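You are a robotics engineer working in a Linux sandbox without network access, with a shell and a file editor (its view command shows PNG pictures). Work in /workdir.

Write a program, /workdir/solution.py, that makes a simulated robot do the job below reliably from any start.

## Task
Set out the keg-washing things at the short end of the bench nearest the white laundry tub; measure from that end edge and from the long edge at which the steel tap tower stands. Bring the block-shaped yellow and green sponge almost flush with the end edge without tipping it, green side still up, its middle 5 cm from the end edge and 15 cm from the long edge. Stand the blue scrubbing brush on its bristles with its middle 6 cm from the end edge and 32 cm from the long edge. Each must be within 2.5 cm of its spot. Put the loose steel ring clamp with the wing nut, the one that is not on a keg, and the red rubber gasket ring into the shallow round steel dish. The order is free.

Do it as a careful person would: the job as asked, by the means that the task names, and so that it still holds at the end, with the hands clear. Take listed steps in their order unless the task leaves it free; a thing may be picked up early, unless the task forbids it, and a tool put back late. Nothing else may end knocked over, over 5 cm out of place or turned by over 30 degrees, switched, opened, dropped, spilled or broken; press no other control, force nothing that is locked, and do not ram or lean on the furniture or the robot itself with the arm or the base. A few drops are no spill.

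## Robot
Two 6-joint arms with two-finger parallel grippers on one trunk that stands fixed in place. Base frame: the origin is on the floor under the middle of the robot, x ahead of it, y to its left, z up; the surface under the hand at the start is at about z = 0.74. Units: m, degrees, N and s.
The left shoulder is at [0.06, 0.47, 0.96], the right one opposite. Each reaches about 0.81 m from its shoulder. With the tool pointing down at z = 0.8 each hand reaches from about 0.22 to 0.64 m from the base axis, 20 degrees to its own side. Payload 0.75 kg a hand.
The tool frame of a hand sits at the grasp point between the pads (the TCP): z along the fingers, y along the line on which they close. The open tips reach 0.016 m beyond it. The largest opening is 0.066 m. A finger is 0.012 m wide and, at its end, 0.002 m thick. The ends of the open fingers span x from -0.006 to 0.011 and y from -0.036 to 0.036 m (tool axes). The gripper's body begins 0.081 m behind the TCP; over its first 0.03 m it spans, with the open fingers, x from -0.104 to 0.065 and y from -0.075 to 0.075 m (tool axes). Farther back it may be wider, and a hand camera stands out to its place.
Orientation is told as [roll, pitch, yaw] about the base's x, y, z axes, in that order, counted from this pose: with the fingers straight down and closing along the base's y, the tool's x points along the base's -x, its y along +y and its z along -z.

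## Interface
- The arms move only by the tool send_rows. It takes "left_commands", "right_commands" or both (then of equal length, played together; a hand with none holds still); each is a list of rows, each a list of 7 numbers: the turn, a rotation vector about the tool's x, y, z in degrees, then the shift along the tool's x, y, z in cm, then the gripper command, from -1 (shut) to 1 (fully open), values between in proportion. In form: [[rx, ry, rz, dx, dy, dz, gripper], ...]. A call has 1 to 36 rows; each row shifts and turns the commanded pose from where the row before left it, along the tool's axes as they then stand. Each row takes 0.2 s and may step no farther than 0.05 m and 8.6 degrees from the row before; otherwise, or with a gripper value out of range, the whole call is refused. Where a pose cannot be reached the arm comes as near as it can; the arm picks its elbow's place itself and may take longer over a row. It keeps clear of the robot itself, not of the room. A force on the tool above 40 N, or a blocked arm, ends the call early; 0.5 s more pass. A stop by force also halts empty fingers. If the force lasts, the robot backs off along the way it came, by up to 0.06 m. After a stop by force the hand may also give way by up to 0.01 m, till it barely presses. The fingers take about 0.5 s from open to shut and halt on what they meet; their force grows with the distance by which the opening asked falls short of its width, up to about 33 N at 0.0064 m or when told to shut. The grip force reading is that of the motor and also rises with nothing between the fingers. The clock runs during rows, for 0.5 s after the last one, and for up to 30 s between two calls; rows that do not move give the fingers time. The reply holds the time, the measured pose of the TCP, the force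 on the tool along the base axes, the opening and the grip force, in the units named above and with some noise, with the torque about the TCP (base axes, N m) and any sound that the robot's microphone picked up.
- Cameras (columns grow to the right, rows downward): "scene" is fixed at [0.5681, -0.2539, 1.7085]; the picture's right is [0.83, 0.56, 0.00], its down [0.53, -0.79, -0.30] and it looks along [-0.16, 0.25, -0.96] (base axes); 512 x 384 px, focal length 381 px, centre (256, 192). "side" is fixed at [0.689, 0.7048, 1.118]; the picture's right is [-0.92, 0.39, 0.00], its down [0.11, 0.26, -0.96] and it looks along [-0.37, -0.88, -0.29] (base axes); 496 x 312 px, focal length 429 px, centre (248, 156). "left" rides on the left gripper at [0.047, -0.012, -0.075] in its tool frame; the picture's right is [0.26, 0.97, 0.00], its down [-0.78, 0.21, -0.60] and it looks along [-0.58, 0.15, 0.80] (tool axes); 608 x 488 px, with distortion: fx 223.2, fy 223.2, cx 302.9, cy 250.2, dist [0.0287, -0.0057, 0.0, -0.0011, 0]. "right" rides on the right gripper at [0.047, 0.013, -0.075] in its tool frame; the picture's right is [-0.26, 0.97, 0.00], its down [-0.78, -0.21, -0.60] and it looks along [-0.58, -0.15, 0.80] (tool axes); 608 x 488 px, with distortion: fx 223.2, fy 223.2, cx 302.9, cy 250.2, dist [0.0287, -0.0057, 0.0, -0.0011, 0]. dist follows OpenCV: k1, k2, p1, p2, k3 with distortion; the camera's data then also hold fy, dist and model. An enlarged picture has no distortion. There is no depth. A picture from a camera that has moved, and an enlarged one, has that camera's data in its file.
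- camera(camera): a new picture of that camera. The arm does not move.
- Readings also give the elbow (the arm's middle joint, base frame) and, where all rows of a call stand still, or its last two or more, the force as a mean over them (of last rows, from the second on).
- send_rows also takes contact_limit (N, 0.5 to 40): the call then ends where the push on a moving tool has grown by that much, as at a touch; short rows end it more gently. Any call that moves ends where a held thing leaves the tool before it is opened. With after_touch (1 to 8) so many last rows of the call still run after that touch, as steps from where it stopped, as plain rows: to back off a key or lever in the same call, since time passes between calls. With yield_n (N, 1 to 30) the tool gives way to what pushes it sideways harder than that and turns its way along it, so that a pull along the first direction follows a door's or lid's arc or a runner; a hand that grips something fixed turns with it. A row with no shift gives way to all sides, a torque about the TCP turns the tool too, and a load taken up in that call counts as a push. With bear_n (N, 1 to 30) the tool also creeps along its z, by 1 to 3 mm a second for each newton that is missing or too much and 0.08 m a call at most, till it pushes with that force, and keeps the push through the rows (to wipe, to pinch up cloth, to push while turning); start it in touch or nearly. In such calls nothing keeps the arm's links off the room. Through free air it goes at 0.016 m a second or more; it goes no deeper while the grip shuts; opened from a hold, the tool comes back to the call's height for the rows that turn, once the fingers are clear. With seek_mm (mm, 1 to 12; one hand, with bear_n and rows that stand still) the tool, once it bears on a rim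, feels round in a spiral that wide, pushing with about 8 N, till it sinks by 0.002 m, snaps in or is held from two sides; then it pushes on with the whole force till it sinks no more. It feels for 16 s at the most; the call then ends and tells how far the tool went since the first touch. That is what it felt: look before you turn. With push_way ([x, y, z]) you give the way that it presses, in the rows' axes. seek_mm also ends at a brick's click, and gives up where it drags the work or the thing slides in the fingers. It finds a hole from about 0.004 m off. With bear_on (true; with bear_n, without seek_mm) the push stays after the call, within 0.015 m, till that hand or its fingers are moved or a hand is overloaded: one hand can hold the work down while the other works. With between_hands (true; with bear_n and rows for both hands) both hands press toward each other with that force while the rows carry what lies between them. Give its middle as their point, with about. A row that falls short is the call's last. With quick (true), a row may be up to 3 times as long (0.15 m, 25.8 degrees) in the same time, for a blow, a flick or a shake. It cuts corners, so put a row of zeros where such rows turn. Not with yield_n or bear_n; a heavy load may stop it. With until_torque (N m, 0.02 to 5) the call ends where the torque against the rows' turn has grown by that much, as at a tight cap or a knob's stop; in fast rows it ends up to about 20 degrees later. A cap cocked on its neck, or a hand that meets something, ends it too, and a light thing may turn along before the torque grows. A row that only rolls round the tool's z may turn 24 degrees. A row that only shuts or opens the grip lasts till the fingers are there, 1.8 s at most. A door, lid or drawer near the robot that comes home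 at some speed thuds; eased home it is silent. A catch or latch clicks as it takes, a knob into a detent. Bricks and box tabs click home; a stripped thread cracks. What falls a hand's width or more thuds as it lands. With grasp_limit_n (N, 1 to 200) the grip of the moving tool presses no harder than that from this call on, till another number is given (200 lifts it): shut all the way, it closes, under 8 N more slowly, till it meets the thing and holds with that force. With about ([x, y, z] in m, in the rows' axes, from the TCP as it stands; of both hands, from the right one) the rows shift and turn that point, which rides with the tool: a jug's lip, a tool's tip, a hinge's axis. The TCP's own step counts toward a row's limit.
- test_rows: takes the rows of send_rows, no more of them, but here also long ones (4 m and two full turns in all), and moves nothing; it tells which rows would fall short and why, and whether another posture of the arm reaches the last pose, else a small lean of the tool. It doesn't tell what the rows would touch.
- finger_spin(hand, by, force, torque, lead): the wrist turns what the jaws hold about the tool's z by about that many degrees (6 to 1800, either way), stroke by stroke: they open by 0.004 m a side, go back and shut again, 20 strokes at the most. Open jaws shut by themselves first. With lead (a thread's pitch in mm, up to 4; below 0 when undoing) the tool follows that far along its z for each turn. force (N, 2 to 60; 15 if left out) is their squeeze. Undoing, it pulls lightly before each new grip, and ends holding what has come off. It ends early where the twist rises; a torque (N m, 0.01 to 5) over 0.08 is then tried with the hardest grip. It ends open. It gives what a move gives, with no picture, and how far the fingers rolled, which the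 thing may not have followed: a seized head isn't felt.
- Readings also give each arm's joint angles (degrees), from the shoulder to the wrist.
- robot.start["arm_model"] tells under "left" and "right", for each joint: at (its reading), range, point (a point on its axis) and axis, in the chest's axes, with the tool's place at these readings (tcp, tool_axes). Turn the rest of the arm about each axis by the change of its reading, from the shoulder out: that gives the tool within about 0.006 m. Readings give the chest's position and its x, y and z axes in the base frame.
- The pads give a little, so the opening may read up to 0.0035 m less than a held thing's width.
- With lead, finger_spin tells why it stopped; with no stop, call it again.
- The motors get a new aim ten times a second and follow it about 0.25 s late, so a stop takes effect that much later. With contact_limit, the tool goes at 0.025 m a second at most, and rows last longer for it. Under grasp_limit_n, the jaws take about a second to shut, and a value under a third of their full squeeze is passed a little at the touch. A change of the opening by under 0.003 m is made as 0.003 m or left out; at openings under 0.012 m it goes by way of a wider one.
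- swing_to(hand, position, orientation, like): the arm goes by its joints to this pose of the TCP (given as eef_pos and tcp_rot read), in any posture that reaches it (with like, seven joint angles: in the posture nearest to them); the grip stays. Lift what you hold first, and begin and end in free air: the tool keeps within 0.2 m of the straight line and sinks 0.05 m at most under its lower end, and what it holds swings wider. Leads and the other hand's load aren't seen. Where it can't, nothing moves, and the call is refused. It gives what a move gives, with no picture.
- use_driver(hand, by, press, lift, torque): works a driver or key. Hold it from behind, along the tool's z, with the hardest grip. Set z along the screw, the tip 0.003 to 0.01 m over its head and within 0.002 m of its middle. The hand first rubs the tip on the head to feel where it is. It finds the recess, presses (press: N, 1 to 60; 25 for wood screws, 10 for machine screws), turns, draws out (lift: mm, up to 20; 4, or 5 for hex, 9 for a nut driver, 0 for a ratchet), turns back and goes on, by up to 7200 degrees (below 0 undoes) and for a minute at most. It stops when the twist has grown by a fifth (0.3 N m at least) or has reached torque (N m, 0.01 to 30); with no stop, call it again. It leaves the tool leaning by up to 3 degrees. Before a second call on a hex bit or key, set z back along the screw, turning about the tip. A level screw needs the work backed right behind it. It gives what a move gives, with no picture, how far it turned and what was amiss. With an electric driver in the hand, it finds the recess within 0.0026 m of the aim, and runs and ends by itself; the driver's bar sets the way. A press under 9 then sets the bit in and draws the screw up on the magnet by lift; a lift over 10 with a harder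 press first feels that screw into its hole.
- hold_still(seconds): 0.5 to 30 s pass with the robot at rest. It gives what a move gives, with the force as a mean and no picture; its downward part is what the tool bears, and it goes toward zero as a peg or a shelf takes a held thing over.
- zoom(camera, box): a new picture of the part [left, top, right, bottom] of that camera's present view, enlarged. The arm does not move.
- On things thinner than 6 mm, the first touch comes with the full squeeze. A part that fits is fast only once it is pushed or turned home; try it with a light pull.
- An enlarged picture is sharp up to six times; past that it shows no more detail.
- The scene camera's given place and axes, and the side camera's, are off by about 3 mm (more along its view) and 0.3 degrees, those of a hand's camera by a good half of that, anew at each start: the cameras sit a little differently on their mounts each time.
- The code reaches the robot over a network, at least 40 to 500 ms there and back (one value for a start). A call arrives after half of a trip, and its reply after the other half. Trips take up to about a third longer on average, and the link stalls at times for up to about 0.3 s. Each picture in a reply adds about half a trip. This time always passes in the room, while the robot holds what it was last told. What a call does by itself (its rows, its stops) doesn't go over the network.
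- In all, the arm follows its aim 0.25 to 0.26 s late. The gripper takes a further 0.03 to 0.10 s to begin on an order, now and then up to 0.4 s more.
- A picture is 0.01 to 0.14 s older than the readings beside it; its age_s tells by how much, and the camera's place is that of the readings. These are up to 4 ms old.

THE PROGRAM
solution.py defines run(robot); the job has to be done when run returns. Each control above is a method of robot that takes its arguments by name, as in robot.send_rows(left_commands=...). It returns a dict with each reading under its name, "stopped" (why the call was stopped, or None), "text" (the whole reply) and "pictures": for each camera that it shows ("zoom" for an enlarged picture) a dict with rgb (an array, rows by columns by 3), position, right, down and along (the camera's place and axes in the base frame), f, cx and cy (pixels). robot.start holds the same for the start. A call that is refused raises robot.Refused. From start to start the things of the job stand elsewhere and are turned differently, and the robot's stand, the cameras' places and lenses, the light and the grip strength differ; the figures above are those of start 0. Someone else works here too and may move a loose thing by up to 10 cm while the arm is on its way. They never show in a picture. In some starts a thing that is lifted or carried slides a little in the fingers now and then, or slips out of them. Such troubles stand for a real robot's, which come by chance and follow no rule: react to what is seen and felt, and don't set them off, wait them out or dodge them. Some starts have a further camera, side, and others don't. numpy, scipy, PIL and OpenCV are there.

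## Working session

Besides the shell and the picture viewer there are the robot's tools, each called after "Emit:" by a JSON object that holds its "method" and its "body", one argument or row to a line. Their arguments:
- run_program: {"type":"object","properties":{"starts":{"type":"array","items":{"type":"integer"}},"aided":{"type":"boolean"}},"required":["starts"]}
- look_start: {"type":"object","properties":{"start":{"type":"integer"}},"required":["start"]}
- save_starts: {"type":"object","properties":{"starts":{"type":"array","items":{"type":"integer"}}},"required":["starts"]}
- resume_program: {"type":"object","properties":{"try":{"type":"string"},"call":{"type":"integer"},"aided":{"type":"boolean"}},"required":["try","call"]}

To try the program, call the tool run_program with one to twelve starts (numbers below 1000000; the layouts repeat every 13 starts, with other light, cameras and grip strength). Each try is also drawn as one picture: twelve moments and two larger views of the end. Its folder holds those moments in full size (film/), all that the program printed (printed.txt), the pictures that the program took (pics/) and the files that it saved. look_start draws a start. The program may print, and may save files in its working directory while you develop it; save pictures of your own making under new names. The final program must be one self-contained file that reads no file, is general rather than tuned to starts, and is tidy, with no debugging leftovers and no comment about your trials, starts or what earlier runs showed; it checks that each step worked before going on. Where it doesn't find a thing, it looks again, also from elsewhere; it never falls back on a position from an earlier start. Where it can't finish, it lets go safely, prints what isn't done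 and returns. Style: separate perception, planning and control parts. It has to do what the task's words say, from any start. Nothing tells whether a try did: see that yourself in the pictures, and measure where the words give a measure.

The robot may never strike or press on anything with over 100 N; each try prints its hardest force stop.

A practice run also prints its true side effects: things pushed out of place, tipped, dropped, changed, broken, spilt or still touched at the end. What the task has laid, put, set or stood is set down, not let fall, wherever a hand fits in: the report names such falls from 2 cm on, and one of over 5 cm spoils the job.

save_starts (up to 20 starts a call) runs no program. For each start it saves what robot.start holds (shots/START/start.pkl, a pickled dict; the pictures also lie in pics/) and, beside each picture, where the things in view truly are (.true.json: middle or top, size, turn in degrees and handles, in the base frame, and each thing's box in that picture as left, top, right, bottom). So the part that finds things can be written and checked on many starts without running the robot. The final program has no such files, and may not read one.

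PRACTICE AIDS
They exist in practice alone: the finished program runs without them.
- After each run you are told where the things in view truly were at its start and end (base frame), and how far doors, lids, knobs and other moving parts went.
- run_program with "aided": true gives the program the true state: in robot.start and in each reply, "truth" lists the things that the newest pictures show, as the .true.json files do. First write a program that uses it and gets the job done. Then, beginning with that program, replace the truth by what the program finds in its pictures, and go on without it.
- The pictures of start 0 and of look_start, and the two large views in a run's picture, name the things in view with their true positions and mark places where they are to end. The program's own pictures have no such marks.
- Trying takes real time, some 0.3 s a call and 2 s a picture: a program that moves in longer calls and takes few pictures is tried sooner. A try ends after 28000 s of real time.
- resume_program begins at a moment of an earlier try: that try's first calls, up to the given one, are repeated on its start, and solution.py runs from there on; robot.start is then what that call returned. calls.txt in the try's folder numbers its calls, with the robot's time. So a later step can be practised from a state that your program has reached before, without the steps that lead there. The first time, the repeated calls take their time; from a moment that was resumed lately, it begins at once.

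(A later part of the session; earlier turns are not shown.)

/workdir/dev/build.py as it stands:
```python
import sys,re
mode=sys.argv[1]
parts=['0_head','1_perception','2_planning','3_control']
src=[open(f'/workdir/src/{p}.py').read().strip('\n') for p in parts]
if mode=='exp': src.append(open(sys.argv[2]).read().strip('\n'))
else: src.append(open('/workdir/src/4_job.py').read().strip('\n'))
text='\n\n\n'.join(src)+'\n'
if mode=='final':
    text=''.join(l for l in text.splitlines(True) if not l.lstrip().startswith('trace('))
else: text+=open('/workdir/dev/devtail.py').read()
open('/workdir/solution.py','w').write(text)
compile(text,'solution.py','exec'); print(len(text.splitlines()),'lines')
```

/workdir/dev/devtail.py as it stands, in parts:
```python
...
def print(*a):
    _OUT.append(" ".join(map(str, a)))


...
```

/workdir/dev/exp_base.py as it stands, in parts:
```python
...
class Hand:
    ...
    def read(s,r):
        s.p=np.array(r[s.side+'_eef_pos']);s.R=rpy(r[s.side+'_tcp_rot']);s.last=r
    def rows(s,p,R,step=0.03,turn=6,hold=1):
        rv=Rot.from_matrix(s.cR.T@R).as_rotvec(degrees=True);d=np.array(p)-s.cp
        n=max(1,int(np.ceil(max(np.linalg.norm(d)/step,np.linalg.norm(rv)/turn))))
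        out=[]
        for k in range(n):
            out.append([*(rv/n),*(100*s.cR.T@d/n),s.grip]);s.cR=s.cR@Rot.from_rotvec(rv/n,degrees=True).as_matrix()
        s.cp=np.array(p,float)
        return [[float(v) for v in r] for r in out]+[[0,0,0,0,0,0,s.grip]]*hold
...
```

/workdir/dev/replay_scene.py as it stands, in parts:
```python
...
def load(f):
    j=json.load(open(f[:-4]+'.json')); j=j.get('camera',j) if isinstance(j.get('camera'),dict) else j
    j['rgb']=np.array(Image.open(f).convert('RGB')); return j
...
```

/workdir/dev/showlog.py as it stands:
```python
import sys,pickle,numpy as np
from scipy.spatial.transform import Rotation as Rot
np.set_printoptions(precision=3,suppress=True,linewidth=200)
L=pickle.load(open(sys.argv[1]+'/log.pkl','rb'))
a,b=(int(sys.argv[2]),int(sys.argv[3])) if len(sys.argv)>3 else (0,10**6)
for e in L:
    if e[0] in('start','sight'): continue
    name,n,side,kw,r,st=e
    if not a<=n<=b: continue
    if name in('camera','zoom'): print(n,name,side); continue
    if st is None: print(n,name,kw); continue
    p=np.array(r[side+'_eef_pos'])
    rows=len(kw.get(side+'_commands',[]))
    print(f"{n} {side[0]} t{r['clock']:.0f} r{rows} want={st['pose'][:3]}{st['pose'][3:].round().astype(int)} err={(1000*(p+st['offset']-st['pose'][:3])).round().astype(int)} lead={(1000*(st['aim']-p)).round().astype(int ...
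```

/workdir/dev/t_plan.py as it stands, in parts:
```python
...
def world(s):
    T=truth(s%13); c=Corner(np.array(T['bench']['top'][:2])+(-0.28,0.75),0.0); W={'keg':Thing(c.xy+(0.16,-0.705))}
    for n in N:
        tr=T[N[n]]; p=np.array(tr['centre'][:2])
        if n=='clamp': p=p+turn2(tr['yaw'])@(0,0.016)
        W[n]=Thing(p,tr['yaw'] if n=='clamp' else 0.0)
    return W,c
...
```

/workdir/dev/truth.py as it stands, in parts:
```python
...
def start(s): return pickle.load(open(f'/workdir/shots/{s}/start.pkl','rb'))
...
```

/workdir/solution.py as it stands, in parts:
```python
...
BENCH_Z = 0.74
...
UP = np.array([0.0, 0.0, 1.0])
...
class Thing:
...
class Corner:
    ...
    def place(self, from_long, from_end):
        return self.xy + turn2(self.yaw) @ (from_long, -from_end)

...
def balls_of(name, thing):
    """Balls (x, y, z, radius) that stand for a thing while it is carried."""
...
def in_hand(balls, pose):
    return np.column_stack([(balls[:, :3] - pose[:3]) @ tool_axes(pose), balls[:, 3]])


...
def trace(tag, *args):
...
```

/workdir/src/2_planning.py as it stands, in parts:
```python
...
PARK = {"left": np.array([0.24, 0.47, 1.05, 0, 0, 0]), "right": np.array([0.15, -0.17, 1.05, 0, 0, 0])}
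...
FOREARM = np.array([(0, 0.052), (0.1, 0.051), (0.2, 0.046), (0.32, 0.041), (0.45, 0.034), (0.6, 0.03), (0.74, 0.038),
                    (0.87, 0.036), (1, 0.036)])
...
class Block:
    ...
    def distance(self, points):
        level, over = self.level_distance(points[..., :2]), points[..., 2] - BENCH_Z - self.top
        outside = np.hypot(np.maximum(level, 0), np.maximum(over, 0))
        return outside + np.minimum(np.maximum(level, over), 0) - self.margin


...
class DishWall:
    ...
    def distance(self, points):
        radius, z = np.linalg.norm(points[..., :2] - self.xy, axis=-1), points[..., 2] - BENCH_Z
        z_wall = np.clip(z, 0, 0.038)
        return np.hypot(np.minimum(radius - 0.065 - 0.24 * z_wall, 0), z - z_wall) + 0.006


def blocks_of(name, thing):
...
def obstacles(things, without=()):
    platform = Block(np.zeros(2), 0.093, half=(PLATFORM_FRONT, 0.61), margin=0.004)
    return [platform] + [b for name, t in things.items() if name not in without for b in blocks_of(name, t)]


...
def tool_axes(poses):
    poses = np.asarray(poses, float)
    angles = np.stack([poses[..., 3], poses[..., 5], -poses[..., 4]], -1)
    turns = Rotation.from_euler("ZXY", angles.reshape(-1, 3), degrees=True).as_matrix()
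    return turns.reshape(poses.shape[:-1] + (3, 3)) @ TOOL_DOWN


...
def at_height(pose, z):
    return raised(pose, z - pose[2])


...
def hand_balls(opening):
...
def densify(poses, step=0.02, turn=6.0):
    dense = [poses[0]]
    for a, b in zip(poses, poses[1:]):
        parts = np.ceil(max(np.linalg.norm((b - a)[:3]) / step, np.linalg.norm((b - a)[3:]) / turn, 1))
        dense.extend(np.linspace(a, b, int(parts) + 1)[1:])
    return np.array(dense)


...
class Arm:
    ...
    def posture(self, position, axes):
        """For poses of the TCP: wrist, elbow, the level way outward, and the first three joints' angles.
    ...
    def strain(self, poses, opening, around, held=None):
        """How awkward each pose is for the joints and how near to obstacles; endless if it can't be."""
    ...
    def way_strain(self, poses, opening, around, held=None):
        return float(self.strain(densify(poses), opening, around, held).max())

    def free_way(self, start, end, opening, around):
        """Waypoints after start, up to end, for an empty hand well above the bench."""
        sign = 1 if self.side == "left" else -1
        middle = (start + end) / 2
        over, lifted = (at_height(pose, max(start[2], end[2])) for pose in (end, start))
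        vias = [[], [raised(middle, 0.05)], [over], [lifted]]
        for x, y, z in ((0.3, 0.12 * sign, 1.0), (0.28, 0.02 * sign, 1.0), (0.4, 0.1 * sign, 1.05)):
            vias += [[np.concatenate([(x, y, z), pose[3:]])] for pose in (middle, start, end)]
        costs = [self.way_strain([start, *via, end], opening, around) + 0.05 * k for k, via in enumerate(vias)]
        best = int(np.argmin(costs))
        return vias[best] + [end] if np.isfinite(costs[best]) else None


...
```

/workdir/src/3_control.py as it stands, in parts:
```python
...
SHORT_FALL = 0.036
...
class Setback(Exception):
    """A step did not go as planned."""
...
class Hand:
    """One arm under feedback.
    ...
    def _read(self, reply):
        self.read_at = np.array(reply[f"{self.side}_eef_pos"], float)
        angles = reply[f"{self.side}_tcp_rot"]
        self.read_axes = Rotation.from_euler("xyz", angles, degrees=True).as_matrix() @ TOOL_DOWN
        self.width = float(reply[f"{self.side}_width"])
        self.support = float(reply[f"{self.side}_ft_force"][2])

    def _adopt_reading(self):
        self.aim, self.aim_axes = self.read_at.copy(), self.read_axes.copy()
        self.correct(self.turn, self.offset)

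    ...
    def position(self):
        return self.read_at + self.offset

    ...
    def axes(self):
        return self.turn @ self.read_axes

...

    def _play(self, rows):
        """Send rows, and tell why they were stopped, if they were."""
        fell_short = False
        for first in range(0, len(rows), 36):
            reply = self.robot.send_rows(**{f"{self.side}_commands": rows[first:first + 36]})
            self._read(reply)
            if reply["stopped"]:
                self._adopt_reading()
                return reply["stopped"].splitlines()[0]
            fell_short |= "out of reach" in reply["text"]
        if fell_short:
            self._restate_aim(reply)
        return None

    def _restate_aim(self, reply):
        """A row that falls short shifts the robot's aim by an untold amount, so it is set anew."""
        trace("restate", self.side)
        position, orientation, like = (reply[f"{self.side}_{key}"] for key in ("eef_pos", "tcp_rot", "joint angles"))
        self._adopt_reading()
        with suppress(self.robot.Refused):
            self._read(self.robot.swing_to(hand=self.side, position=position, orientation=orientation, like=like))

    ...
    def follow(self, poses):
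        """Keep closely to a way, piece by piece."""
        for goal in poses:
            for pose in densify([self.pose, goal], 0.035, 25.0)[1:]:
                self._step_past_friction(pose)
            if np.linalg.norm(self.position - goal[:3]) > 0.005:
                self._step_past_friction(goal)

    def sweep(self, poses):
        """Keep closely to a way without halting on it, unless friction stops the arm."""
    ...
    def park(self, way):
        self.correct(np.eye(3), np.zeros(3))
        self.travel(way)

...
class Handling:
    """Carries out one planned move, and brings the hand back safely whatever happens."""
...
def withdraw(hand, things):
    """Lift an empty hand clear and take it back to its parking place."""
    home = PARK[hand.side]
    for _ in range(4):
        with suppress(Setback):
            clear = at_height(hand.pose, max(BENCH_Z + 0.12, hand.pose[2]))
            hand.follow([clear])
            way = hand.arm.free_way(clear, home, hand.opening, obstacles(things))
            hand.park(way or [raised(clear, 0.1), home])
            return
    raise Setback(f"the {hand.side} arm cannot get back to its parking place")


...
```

```bash
cd /workdir; python dev/showlog.py runs/028_start8 1 62 | cut -c1-170
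```

```text
1 l t2 r3 want=[0.431 0.399 0.999][ 0 -1  0] err=[0 0 0] lead=[-1  0  3] F=[ 8 -2  2] w=65.9 g=0 
2 l t5 r10 want=[0.24 0.47 1.05][0 0 0] err=[-1 -1  0] lead=[-1  1  1] F=[ 9 -2  5] w=65.9 g=0 
3 r t6 r3 want=[ 0.354 -0.001  0.963][ 0  0 -1] err=[ 0  0 -2] lead=[0 0 7] F=[16 26  7] w=65.9 g=0 
4 r t7 r15 want=[ 0.15 -0.17  1.05][0 0 0] err=[203 167 -46] lead=[-205 -170   49] F=[ -9 -13  -4] w=65.9 g=0 
5 r t8 r0 want=[ 0.353 -0.003  1.004][ 0  0 -1] err=[  0   1 -18] lead=[ 0 -1 18] F=[ 8 15  5] w=65.9 g=0 
6 camera scene
7 l t18 r20 want=[0.523 0.06  0.892][-41  32 -10] err=[ 1  3 -2] lead=[-1 -4  0] F=[-16  12  -1] w=35.9 g=0 
8 camera left
9 l t20 r7 want=[ 0.366 -0.007  0.857][-15  26   0] err=[92 42  4] lead=[-92 -43  -6] F=[ 14 -15  -4] w=35.9 g=0 
10 l t20 r0 want=[0.458 0.035 0.861][-30  28  -3] err=[-1  2 -5] lead=[ 1 -2  5] F=[-4  4  3] w=35.9 g=0 
11 camera left
12 l t23 r5 want=[0.438 0.028 0.839][-27  26  -2] err=[ -5   5 -15] lead=[ 0 -3  4] F=[ 1 -1  5] w=35.9 g=0 
13 l t24 r4 want=[0.42  0.015 0.823][-23  26  -1] err=[13 19 -3] lead=[-13 -22   4] F=[-3  4  6] w=35.9 g=0 
14 l t24 r0 want=[0.432 0.033 0.82 ][-26  24  -1] err=[-1  1 -4] lead=[ 1 -1  4] F=[ 1 -1  5] w=35.9 g=0 
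15 l t26 r6 want=[0.401 0.002 0.807][-19  26  -1] err=[23 30  0] lead=[-23 -31  -1] F=[-6  9  3] w=35.9 g=0 
16 l t27 r0 want=[0.425 0.032 0.807][-25  23  -1] err=[-1  1 -4] lead=[ 1 -1  4] F=[ 0 -1  4] w=35.9 g=0 
17 l t28 r8 want=[ 0.383 -0.011  0.791][-15  26   0] err=[31 39  2] lead=[-31 -39  -3] F=[-9 15  4] w=35.9 g=0 
18 l t29 r0 want=[0.414 0.028 0.792][-22  23   0] err=[-1  1 -3] lead=[ 1 -1  3] F=[ 0 -1  4] w=35.9 g=0 
19 l t30 r7 want=[ 0.383 -0.011  0.791][-15  26   0] err=[22 35 -9] lead=[-22 -36   8] F=[-9 15  3] w=35.9 g=0 
20 l t31 r0 want=[0.405 0.024 0.781][-21  22   1] err=[-1  1 -4] lead=[ 1 -1  4] F=[0 1 4] w=35.9 g=0 
21 camera left
22 l t33 r4 want=[0.393 0.008 0.78 ][-18  24   0] err=[-2  3 -8] lead=[ 2 -4  7] F=[-8 16  4] w=35.9 g=0 
23 l t34 r5 want=[ 0.383 -0.011  0.78 ][-15  26   0] err=[-1  3 -8] lead=[ 1 -5  8] F=[-8 17  3] w=35.9 g=0 
24 l t36 r3 want=[ 0.383 -0.011  0.78 ][-15  26   0] err=[-1  2 -7] lead=[  3 -10  28] F=[ 4 -7 -5] w=35.9 g=0 
25 l t38 r5 want=[ 0.383 -0.011  0.775][-15  26   0] err=[-1  2 -6] lead=[ 2 -4  7] F=[-3  6  5] w=35.9 g=0 
26 l t39 r3 want=[ 0.383 -0.011  0.77 ][-15  26   0] err=[-1  1 -5] lead=[ 1 -4  6] F=[-3  4  6] w=35.9 g=0 
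27 l t40 r3 want=[ 0.383 -0.011  0.766][-15  26   0] err=[-1  2 -6] lead=[ 2 -4  6] F=[-3  7  6] w=35.9 g=0 
28 l t41 r3 want=[ 0.383 -0.011  0.763][-15  26   0] err=[-1  2 -3] lead=[ 2 -4  3] F=[-9 14 10] w=36.5 g=2 
29 l t42 r2 want=[ 0.383 -0.011  0.76 ][-15  26   0] err=[-1  1  1] lead=[ 2 -4  0] F=[-8  9 13] w=36.7 g=2 
30 l t44 r2 want=[ 0.383 -0.011  0.761][-15  26   0] err=[-1  1  0] lead=[ 2 -4  1] F=[-9 13 13] w=36.9 g=3 
31 l t45 r2 want=[ 0.383 -0.011  0.763][-15  26   0] err=[-1  1 -2] lead=[ 2 -4  3] F=[-7 13 12] w=36.9 g=3 
32 l t46 r4 want=[ 0.383 -0.011  0.763][-15  26   0] err=[ 1  3 -2] lead=[-1 -5  3] F=[-5 12  9] w=9.3 g=33 
33 l t48 r5 want=[ 0.383 -0.011  0.774][-15  26   0] err=[-1  2 -5] lead=[ 3 -9 29] F=[  9 -17  -9] w=9.3 g=33 
34 l t49 r3 want=[ 0.383 -0.011  0.774][-15  26   0] err=[-1  1 -2] lead=[  6 -11  33] F=[-1  2 -9] w=9.3 g=33 
35 l t50 r4 want=[ 0.402 -0.004  0.774][-18  27  -1] err=[-12  -5  -2] lead=[17 -1 31] F=[  9 -18  -8] w=9.3 g=33 
36 l t51 r0 want=[ 0.39  -0.009  0.772][-15  27   0] err=[-1  1 -3] lead=[ 1 -1  3] F=[0 0 4] w=9.3 g=33 
37 l t53 r4 want=[ 0.402 -0.004  0.774][-18  27  -1] err=[ -3   4 -13] lead=[ 4 -4 18] F=[ 4 -7 -2] w=9.3 g=33 
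38 l t54 r22 want=[0.535 0.041 0.795][-41  32 -10] err=[-137  -41  -34] lead=[135  42  31] F=[-1  0 -5] w=9.3 g=33 
39 l t55 r0 want=[0.398 0.    0.76 ][-18  25   0] err=[-1  0 -1] lead=[1 0 1] F=[0 0 8] w=9.3 g=33 
40 camera left
41 l t56 r6 want=[ 0.383 -0.011  0.774][-15  26   0] err=[ 14  12 -15] lead=[-15 -14  15] F=[ 3 -4 -4] w=9.3 g=33 
42 l t57 r0 want=[0.397 0.001 0.759][-18  25   0] err=[ 0  0 -1] lead=[0 0 1] F=[ 2 -6  6] w=9.3 g=33 
43 l t58 r3 want=[0.397 0.001 0.759][-18  25   0] err=[ 0  1 -1] lead=[ 3 -6 13] F=[-3  4  1] w=9.3 g=33 
44 l t60 r4 want=[0.397 0.001 0.754][-18  25   0] err=[0 1 4] lead=[ 0 -3 -4] F=[-10  15  16] w=9.3 g=33 
45 l t61 r3 want=[0.397 0.001 0.751][-18  25   0] err=[0 1 7] lead=[ 0 -3 -7] F=[-12  18  20] w=9.3 g=33 
46 l t62 r2 want=[0.397 0.001 0.757][-18  25   0] err=[0 0 1] lead=[ 0 -2 -1] F=[-11  17  13] w=9.3 g=33 
47 l t63 r2 want=[0.397 0.001 0.759][-18  25   0] err=[0 0 0] lead=[ 0 -2  1] F=[-10  16  12] w=9.3 g=33 
48 l t65 r4 want=[0.397 0.001 0.759][-18  25   0] err=[-2 -2  0] lead=[2 0 0] F=[-8 11  9] w=25.3 g=0 
49 l t66 r5 want=[0.397 0.001 0.792][-18  25   0] err=[ -3   0 -34] lead=[ 6 -3 50] F=[  9 -16  -9] w=25.3 g=0 
50 l t67 r0 want=[0.394 0.001 0.758][-18  24   0] err=[0 1 0] lead=[ 0 -1  0] F=[-5  9  7] w=25.3 g=0 
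51 l t68 r8 want=[0.397 0.001 0.826][-18  25   0] err=[ -5   3 -68] lead=[ 6 -6 76] F=[ 0  0 -5] w=25.5 g=1 
52 l t69 r0 want=[0.393 0.004 0.758][-19  24   1] err=[0 0 0] lead=[0 0 0] F=[0 2 7] w=25.3 g=0 
53 l t70 r11 want=[0.397 0.001 0.86 ][-18  25   0] err=[  -5    5 -102] lead=[  6  -7 108] F=[  9 -14  -7] w=25.3 g=0 
54 l t71 r0 want=[0.392 0.006 0.758][-19  23   1] err=[0 0 0] lead=[0 0 0] F=[-2  1  8] w=25.5 g=1 
55 l t73 r11 want=[0.397 0.001 0.86 ][-18  25   0] err=[  -6    7 -102] lead=[  7  -8 108] F=[  9 -14  -6] w=25.5 g=0 
56 l t74 r0 want=[0.391 0.007 0.758][-18  23   1] err=[0 0 0] lead=[0 0 0] F=[ 0 -1  7] w=25.5 g=1 
57 l t79 r22 want=[0.24 0.47 1.05][0 0 0] err=[ 0 -1 -5] lead=[0 1 7] F=[ 0 -1 -9] w=25.3 g=0 
58 camera scene
59 r t87 r7 want=[ 0.469 -0.061  0.891][  9  32 -10] err=[ -4  -3 -20] lead=[ 4  2 27] F=[14 19 -2] w=35.9 g=0 
60 camera right
61 r t89 r7 want=[0.371 0.037 0.854][15 32  0] err=[ -1  -6 -11] lead=[0 7 9] F=[ -8 -19   2] w=35.9 g=0 
62 camera right
```

View /workdir/runs/028_start8/film.png

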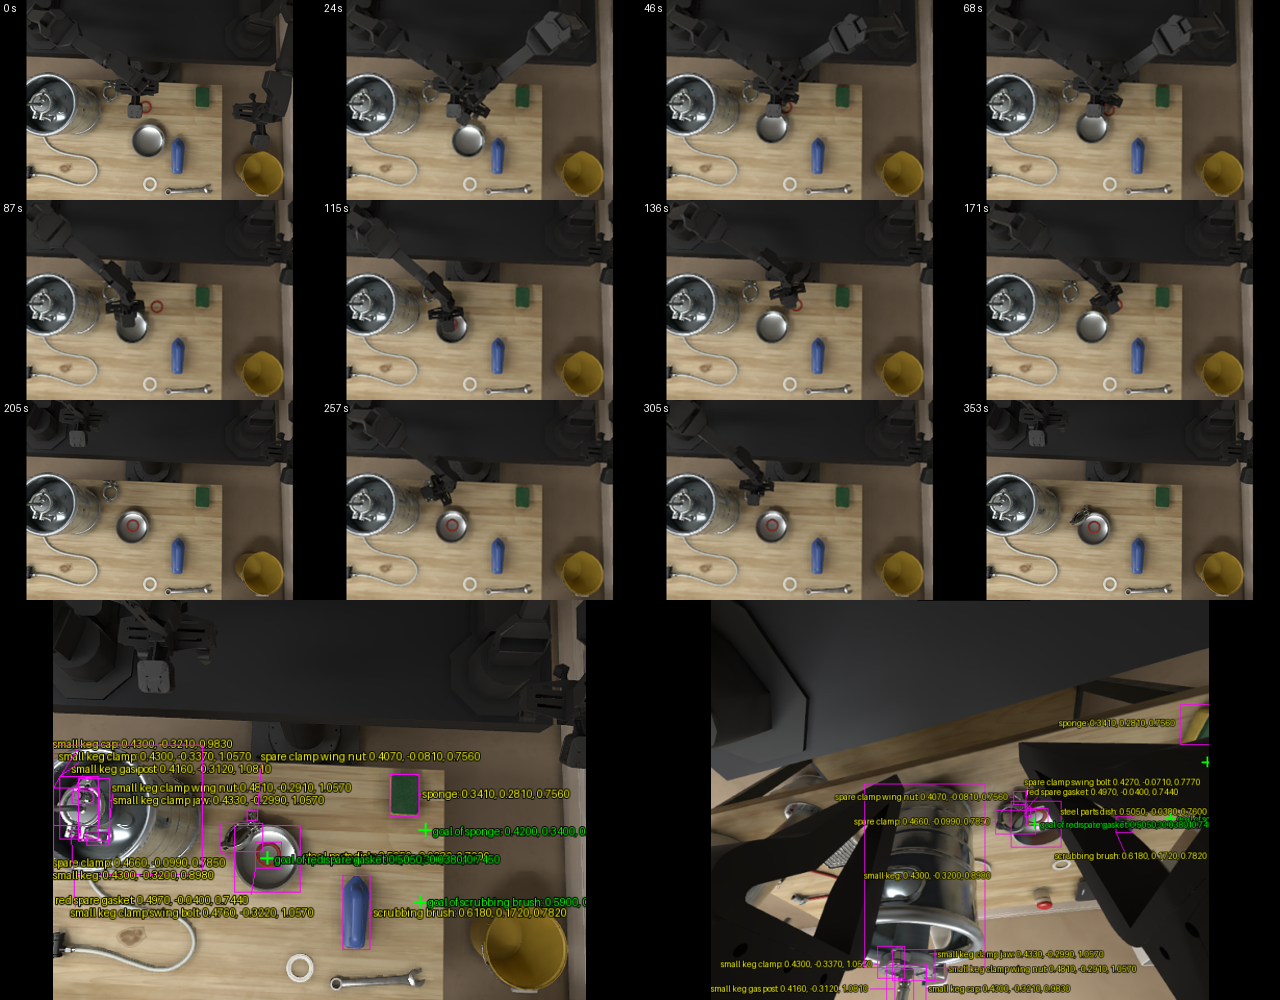

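```bash
cd /workdir; python - <<'EOF'
import pickle,numpy as np
L=pickle.load(open('runs/028_start8/log.pkl','rb'))
print({k:v for k,v in L[0][1].items() if k.startswith('right')})
for e in L:
    if e[0]=='send_rows' and e[1] in (4,9,38):
        print(e[1],e[4]['text'][:900]); print(e[4][e[2]+'_joint angles']); print()
        if e[1]==4: print(np.round(e[3]['right_commands'],1)[::2])
EOF
python dev/showlog.py runs/028_start8 150 200 | cut -c1-190 | awk '/w=([0-9]|1[0-4])\.[0-9] /{print}' | tail -14
```

```text
{'right_eef_pos': [0.3539, -0.0014, 0.9626], 'right_tcp_rot': [-0.9, 0.4, 0.1], 'right_ft_force': [-0.1, 2.2, 0.7], 'right_wrist_torque': [-0.07, 0.07, 0.01], 'right_width': 0.0659, 'right_grip_force': 0.0, 'right_joint angles': [57.9, 46.7, 0.0, 35.6, 0.0, 98.7, 57.8], 'right_elbow': [0.1979, -0.2502, 1.122]}
4 clock: 7.1
left_eef_pos: [0.2385, 0.4695, 1.0502]
left_tcp_rot: [0.0, -0.8, 0.1]
left_ft_force: [9.7, -1.2, 2.8]
left_wrist_torque: [-0.09, -0.4, 0.01]
left_width: 0.0659
left_grip_force: 0.1
left_joint angles: [0.1, -35.2, 0.0, 123.2, 0.0, 91.2, 0.2]
left_elbow: [-0.0641, 0.47, 1.2401]
right_eef_pos: [0.3533, -0.0027, 1.0043]
right_tcp_rot: [-0.6, 0.2, 0.1]
right_ft_force: [-8.9, -13.4, -4.3]
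right_wrist_torque: [0.31, -0.22, 0.0]
right_width: 0.0659
right_grip_force: 0.2
right_joint angles: [57.9, 52.5, 0.0, 16.3, -0.1, 111.8, 57.7]
right_elbow: [0.2059, -0.238, 1.0959]
right hand out of reach, approached as far as the arm can: row 2 (row 2: the arm is stretched; short by 0.01 m and 0.0 degrees)
right joints allow a turn about the tool's z of: [110.0, -230.0]
chest position: [-0.0002, 0.0002, 0.96]
chest axes: [[1.0, 0.0, 0.0], [0.0, 1.0, 0.0], [0.0, 0.0, 1.0]]
[57.9, 52.5, 0.0, 16.3, -0.1, 111.8, 57.7]

[[ 0.2  0.2 -0.  -0.   0.  -2.1  1. ]
 [-0.3 -0.2  0.   0.1 -0.1 -2.   1. ]
 [-0.3 -0.2  0.   0.  -0.1 -2.   1. ]
 [-0.   0.  -0.   2.3 -1.9  0.2  1. ]
 [-0.1 -0.   0.   2.3 -1.9  0.2  1. ]
 [-0.1 -0.   0.   2.3 -1.9  0.2  1. ]
 [-0.1 -0.   0.   2.3 -1.9  0.2  1. ]
 [ 0.   0.   0.   0.   0.   0.   1. ]]
9 clock: 19.6
left_eef_pos: [0.4594, 0.0367, 0.8631]
left_tcp_rot: [-6.2, -27.5, -27.1]
left_ft_force: [13.7, -15.0, -4.1]
left_wrist_torque: [-0.13, -0.02, 0.0]
left_width: 0.0359
left_grip_force: 0.1
left_joint angles: [48.6, 36.1, 0.0, 79.2, -6.4, 37.1, 24.2]
left_elbow: [0.2089, 0.3011, 1.1668]
left hand out of reach, approached as far as the arm can: row 3 (row 3: the arm would meet the other arm; short by 0.014 m and 2.0 degrees)
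right_eef_pos: [0.3532, -0.0025, 0.9914]
right_tcp_rot: [-1.7, 1.0, 0.1]
right_ft_force: [2.3, 5.6, 3.7]
right_wrist_torque: [-0.25, 0.16, 0.0]
right_width: 0.0659
right_grip_force: 0.1
right_joint angles: [57.9, 53.0, 0.0, 17.9, 0.0, 111.1, 57.7]
right_elbow: [0.206, -0.237, 1.093]
left joints allow a turn about the tool's z of: [30.0, -150.0]
chest position: [-0.0002, 0.0002, 0.96]
chest axes: [[1.0, 0.0, 0.0], [0.0, 1.0, 0.0], [0.0, 0.0, 1.0]]
[48.6, 36.1, 0.0, 79.2, -6.4, 37.1, 24.2]

38 clock: 53.8
left_eef_pos: [0.3995, 0.0013, 0.7627]
left_tcp_rot: [-2.7, -24.9, -16.8]
left_ft_force: [-1.0, -0.2, -4.7]
left_wrist_torque: [-0.18, -0.14, -0.08]
left_width: 0.0093
left_grip_force: 32.9
left_joint angles: [59.0, 48.0, 0.0, 77.2, -24.3, 36.6, 58.8]
left_elbow: [0.195, 0.245, 1.117]
left hand out of reach, approached as far as the arm can: row 1 (row 1: the arm would meet the other arm; short by 0.012 m and 1.0 degrees)
right_eef_pos: [0.3534, -0.0025, 0.9901]
right_tcp_rot: [-1.8, 1.1, 0.1]
right_ft_force: [0.6, -0.3, 0.7]
right_wrist_torque: [-0.01, 0.02, -0.01]
right_width: 0.0659
right_grip_force: 0.1
right_joint angles: [57.9, 53.0, 0.0, 18.1, 0.0, 111.0, 57.7]
right_elbow: [0.206, -0.237, 1.093]
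left joints allow a turn about the tool's z of: [230.0, -110.0]
chest position: [-0.0002, 0.0002, 0.96]
chest axes: [[1.0, 0.0, 0.0], [0.0, 1.0, 0.0], [0.0, 0.0, 1.0]]
[59.0, 48.0, 0.0, 77.2, -24.3, 36.6, 58.8]

155 r t256 r5 want=[ 0.362 -0.143  0.767][-62  38   0] err=[-1  0 -5] lead=[4 4 6] F=[-6 -9  3] w=9.7 g=32 
156 r t257 r3 want=[ 0.362 -0.143  0.764][-62  38   0] err=[-2  0 -4] lead=[4 4 5] F=[ -8 -11   4] w=9.7 g=33 
157 r t259 r3 want=[ 0.362 -0.143  0.761][-62  38   0] err=[-1  0 -2] lead=[4 4 3] F=[ -8 -11   6] w=9.5 g=33 
158 r t260 r3 want=[ 0.362 -0.143  0.758][-62  38   0] err=[-1  0  0] lead=[3 4 1] F=[ -7 -11   9] w=9.7 g=33 
159 r t261 r2 want=[ 0.362 -0.143  0.757][-62  38   0] err=[-1  0  1] lead=[3 4 1] F=[ -9 -13  11] w=9.7 g=33 
183 r t302 r4 want=[ 0.334 -0.126  0.759][-3 20  0] err=[ 1  2 -1] lead=[2 3 3] F=[ -7 -12   6] w=10.3 g=33 
184 r t303 r4 want=[ 0.334 -0.126  0.774][-3 20  0] err=[-1 -1 -3] lead=[ 4  5 19] F=[  7  13 -12] w=10.3 g=33 
185 r t305 r5 want=[ 0.351 -0.112  0.771][-1 21 -1] err=[-1 -2 -5] lead=[5 6 7] F=[ -8 -13   3] w=9.9 g=33 
186 r t306 r5 want=[ 0.37  -0.097  0.772][ 3 23  0] err=[-2 -3 -6] lead=[5 6 8] F=[ -9 -13   4] w=9.9 g=33 
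187 r t308 r5 want=[ 0.389 -0.081  0.774][ 6 24  0] err=[-1 -1 -4] lead=[5 6 7] F=[ -9 -11   6] w=9.1 g=34 
188 r t312 r20 want=[ 0.482 -0.005  0.797][21 32  0] err=[-55 -44  29] lead=[ 54  43 -33] F=[-2 -3 -1] w=0.0 g=23 stopped in row 12 (right hand): the held thing left the tool; the commanded 
189 r t314 r6 want=[ 0.427 -0.049  0.86 ][12 27  0] err=[ 2  4 13] lead=[ 3  3 17] F=[-2 -3 -8] w=0.0 g=23 
190 r t315 r5 want=[ 0.427 -0.049  0.86 ][12 27  0] err=[1 1 6] lead=[-1 -3 -9] F=[2 3 5] w=0.0 g=24 
191 r t319 r14 want=[ 0.15 -0.17  1.05][0 0 0] err=[1 1 1] lead=[-1 -3  2] F=[ 5 14  4] w=0.0 g=23 
```

```bash
cd /workdir; python - <<'EOF'
import pickle,glob,numpy as np
for f in sorted(glob.glob('runs/01[79]*/log.pkl')+glob.glob('runs/02[0-7]*/log.pkl')):
    for e in pickle.load(open(f,'rb')):
        if e[0]=='send_rows' and 'out of reach' in e[4]['text']:
            s=e[2]; p=np.array(e[4][s+'_eef_pos'])+e[5]['offset']
            print(f[5:18],e[1],len(e[3][s+'_commands']),round(1000*np.linalg.norm(p-e[5]['pose'][:3])),[l[l.index('row'):] for l in e[4]['text'].splitlines() if 'out of reach' in l][0][:110])
EOF
python - <<'EOF'
p='/workdir/src/3_control.py'; s=open(p).read()
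old=s[s.index("    def _play(self, rows):"):s.index("    def _restate_aim")]
new='''    def _play(self, rows):
        """Send rows, and tell why they ended early, if they did."""
        for first in range(0, len(rows), 36):
            reply = self.robot.send_rows(**{f"{self.side}_commands": rows[first:first + 36]})
            self._read(reply)
            if reply["stopped"]:
                self._adopt_reading()
                return reply["stopped"].splitlines()[0]
            if "out of reach" in reply["text"]:
                missed_by = np.linalg.norm(self.position - self.pose[:3])
                self._restate_aim(reply)
                return f"the {self.side} arm fell short of its aim" if missed_by > 0.015 else None
        return None

'''
s=s.replace(old,new)
old=s[s.index("            clear = at_height(hand.pose, max("):s.index("            return\n    raise Setback(f\"the {hand.side} arm cannot")]
new='''            if hand.position[2] < BENCH_Z + 0.09:
                hand.follow([at_height(hand.pose, BENCH_Z + 0.12)])
            hand.park(hand.arm.free_way(hand.pose, home, hand.opening, obstacles(things)) or [home])
'''
s=s.replace(old,new)
open(p,'w').write(s)
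p='/workdir/src/2_planning.py'; s=open(p).read()
old=s[s.index("        costs = [self.way_strain([start, *via, end]"):s.index("        best = int(np.argmin(costs))\n        return vias")]
new='''        grace = 0 if np.isfinite(self.strain(start, opening, around)[0]) else 3   # steps to get out of a bad pose
        costs = [self.strain([*densify([start, *via, end])[grace:], end], opening, around).max() + 0.05 * k
                 for k, via in enumerate(vias)]
'''
s=s.replace(old,new)
open(p,'w').write(s)
EOF
python dev/build.py dev; cat > dev/t_home.py <<'EOF'
import sys,glob,pickle,numpy as np
sys.path.insert(0,'.'); sys.path.insert(0,'dev')
import solution as S
from truth import *
from t_plan import world
class Rb: pass
for s in range(40):
    r=Rb(); r.start=start(s); W,c=world(s); out=f'{s:2d}'
    for side in ('left','right'):
        h=S.Hand(r,side); way=h.arm.free_way(h.pose,S.PARK[side],0.066,S.obstacles({}))
        d=S.densify([h.pose,*(way or [S.PARK[side]])])
        ax=S.tool_axes(d); wr,el,_,ang=h.arm.posture(d[:,:3],ax); balls=S.hand_balls(0.066)
        cs=np.concatenate([d[:,None,:3]+balls[:,:3]@ax.transpose(0,2,1),el[:,None]+S.FOREARM[:,:1]*(wr-el)[:,None]],axis=1); rad=np.r_[balls[:,3],S.FOREARM[:,1]]
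        gap=np.min([(b.distance(cs)-rad).min(axis=1)+b.margin for b in S.blocks_of('keg',S.Thing(W['keg'].xy))],axis=0)
        out+=f" | {side[0]} {h.pose[:3].round(2)} st={h.arm.strain(h.pose,0.066,S.obstacles({}))[0]:.1f} way={way and len(way)} keg {1000*gap[0]:.0f}/{1000*gap.min():.0f}"
    print(out)
EOF
python dev/t_home.py
```

```text
017_start112/ 95 4 5 row 1 (row 1: the arm can't take that pose from this posture; short by 0.0 m and 3.0 degrees)
1642 lines
 0 | l [0.28 0.09 1.08] st=0.8 way=1 keg 407/407 | r [ 0.33 -0.14  1.05] st=0.0 way=1 keg 178/178
 1 | l [0.38 0.25 1.07] st=0.0 way=1 keg 489/489 | r [ 0.34 -0.09  0.99] st=0.0 way=1 keg 152/152
 2 | l [0.38 0.27 1.08] st=0.0 way=1 keg 518/518 | r [ 0.34 -0.11  1.01] st=0.0 way=1 keg 144/144
 3 | l [0.32 0.14 1.02] st=0.0 way=1 keg 436/436 | r [ 0.33 -0.13  0.99] st=0.0 way=1 keg 170/170
 4 | l [0.44 0.28 1.01] st=0.0 way=1 keg 516/516 | r [ 0.33 -0.12  1.04] st=0.0 way=1 keg 142/142
 5 | l [0.34 0.25 1.09] st=0.0 way=1 keg 502/502 | r [ 0.34 -0.09  0.99] st=0.0 way=1 keg 159/158
 6 | l [0.33 0.13 0.99] st=0.0 way=1 keg 366/366 | r [ 0.28 -0.08  1.09] st=2.8 way=1 keg 195/195
 7 | l [0.27 0.11 1.07] st=0.0 way=1 keg 385/385 | r [ 0.27 -0.11  1.07] st=0.0 way=1 keg 186/186
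 8 | l [0.43 0.4  1.  ] st=0.0 way=1 keg 531/531 | r [ 0.35 -0.    0.96] st=inf way=2 keg 101/61
 9 | l [0.33 0.13 1.03] st=0.0 way=1 keg 429/429 | r [ 0.36 -0.21  1.  ] st=0.0 way=1 keg 106/106
10 | l [0.31 0.18 1.09] st=0.0 way=1 keg 395/395 | r [ 0.35 -0.04  0.96] st=2.9 way=1 keg 140/138
11 | l [0.31 0.18 1.08] st=0.0 way=1 keg 439/439 | r [ 0.34 -0.1   1.03] st=0.3 way=1 keg 160/159
12 | l [0.36 0.21 1.05] st=0.0 way=1 keg 447/447 | r [ 0.34 -0.1   1.01] st=0.0 way=1 keg 155/155
13 | l [0.33 0.13 1.01] st=0.0 way=1 keg 421/421 | r [ 0.26 -0.13  1.08] st=0.0 way=1 keg 221/221
14 | l [0.36 0.21 1.02] st=0.0 way=1 keg 450/450 | r [ 0.34 -0.1   1.02] st=0.0 way=1 keg 152/152
15 | l [0.35 0.23 0.99] st=0.0 way=1 keg 462/462 | r [ 0.28 -0.06  1.06] st=3.2 way=1 keg 196/196
16 | l [0.3  0.18 1.07] st=0.0 way=1 keg 485/485 | r [ 0.32 -0.15  1.06] st=0.0 way=1 keg 170/170
17 | l [0.32 0.14 1.03] st=0.0 way=1 keg 385/385 | r [ 0.26 -0.12  1.08] st=0.0 way=1 keg 185/185
18 | l [0.3  0.18 1.07] st=0.0 way=1 keg 438/438 | r [ 0.34 -0.09  0.99] st=0.0 way=1 keg 158/157
19 | l [0.27 0.12 1.09] st=0.0 way=1 keg 392/392 | r [ 0.32 -0.14  1.06] st=0.0 way=1 keg 134/134
20 | l [0.33 0.14 1.  ] st=0.0 way=1 keg 380/380 | r [ 0.33 -0.13  1.01] st=0.0 way=1 keg 131/131
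21 | l [0.36 0.35 1.06] st=0.0 way=1 keg 498/498 | r [ 0.35 -0.02  0.96] st=7.4 way=1 keg 113/108
22 | l [0.26 0.12 1.08] st=0.0 way=1 keg 455/455 | r [ 0.31 -0.17  1.06] st=0.0 way=1 keg 177/177
23 | l [0.41 0.35 1.01] st=0.0 way=1 keg 533/533 | r [ 0.29 -0.03  1.04] st=6.4 way=1 keg 177/173
24 | l [0.41 0.26 1.01] st=0.0 way=1 keg 495/495 | r [ 0.28 -0.08  1.05] st=0.0 way=1 keg 197/194
25 | l [0.33 0.13 1.  ] st=0.0 way=1 keg 373/373 | r [ 0.27 -0.1   1.06] st=0.0 way=1 keg 188/187
26 | l [0.28 0.08 1.08] st=1.3 way=1 keg 396/396 | r [ 0.32 -0.15  1.03] st=0.0 way=1 keg 162/162
27 | l [0.36 0.22 0.99] st=0.0 way=1 keg 455/455 | r [ 0.35 -0.07  0.96] st=0.0 way=1 keg 166/162
28 | l [0.39 0.26 1.07] st=0.0 way=1 keg 505/505 | r [ 0.27 -0.1   1.07] st=0.0 way=1 keg 194/192
29 | l [0.36 0.21 1.04] st=0.0 way=1 keg 496/496 | r [ 0.33 -0.13  1.  ] st=0.0 way=1 keg 174/174
30 | l [0.37 0.19 1.  ] st=0.0 way=1 keg 419/419 | r [ 0.33 -0.13  1.05] st=0.0 way=1 keg 140/140
31 | l [0.36 0.28 1.07] st=0.0 way=1 keg 523/523 | r [ 0.28 -0.06  1.05] st=1.8 way=1 keg 195/195
32 | l [0.32 0.15 1.04] st=0.0 way=1 keg 393/393 | r [ 0.33 -0.13  0.99] st=0.0 way=1 keg 123/123
33 | l [0.26 0.13 1.09] st=0.0 way=1 keg 403/403 | r [ 0.28 -0.07  1.05] st=0.3 way=1 keg 196/196
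34 | l [0.34 0.24 1.08] st=0.0 way=1 keg 395/395 | r [ 0.29 -0.03  1.05] st=7.5 way=1 keg 154/140
35 | l [0.27 0.11 1.08] st=0.0 way=1 keg 447/447 | r [ 0.36 -0.21  1.02] st=0.0 way=1 keg 113/113
36 | l [0.4  0.24 1.04] st=0.0 way=1 keg 434/434 | r [ 0.34 -0.1   1.04] st=1.0 way=1 keg 119/118
37 | l [0.32 0.15 1.03] st=0.0 way=1 keg 394/394 | r [ 0.33 -0.14  0.99] st=0.0 way=1 keg 117/117
38 | l [0.44 0.27 0.99] st=0.0 way=1 keg 500/500 | r [ 0.33 -0.13  1.01] st=0.0 way=1 keg 129/129
39 | l [0.33 0.12 1.05] st=0.0 way=1 keg 419/419 | r [ 0.27 -0.1   1.07] st=0.0 way=1 keg 218/218
```

```bash
cd /workdir; python - <<'EOF'
p='/workdir/src/3_control.py'; s=open(p).read()
s=s.replace('''            hand.park(hand.arm.free_way(hand.pose, home, hand.opening, obstacles(things)) or [home])
''','''            way = "keg" in things and hand.arm.free_way(hand.pose, home, hand.opening, obstacles(things))
            hand.park(way or [home])
''')
s=s.replace('''    """Lift an empty hand clear and take it back to its parking place."""''','''    """Lift an empty hand clear and take it back to its parking place, straight while the keg's place is unknown."""''')
open(p,'w').write(s)
EOF
python dev/build.py dev; cat >> solution.py <<'EOF'


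MOST_MOVES = {"clamp": 3}


def _peek(self, tag):
    h = self.hand
    r = h.robot.camera(camera=h.side)
    t = [t for t in (r["truth"]["things"] if isinstance(r["truth"], dict) else r["truth"]) if t["name"] == "spare clamp"]
    balls = in_hand(balls_of("clamp", self.things["clamp"]), self.move.begin)
    low = (h.position[2] + balls[:, :3] @ h.axes[2] - balls[:, 3]).min()
    n = h.axes @ tool_axes(self.move.begin).T @ UP
    trace("peek", tag, "model low %.0f tilt %.0f" % (1000 * (low - BENCH_Z), np.degrees(np.arccos(n[2]))), "w %.1f" % (1000 * h.width),
          [(x.get("tilt"), (1000 * (np.array(x["foot_top_z"]) - BENCH_Z)).round()) for x in t])


def _carry(self, route):
    low = list(takewhile(lambda pose: pose[2] < self.move.begin[2] + SHORT_FALL, route))
    self.hand.follow(low)
    _peek(self, "low")
    if len(low) < len(route):
        rest = route[len(low):]
        mid = rest[0] + 0.4 * (rest[1] - rest[0])
        self.hand.sweep([rest[0], mid])
        _peek(self, "rim")
        self.hand.sweep(rest[1:-1])
        _peek(self, "top")
        self.hand.sweep(rest[-1:])
        _peek(self, "in")


Handling.carry = _carry
EOF
```

```text
1643 lines
```

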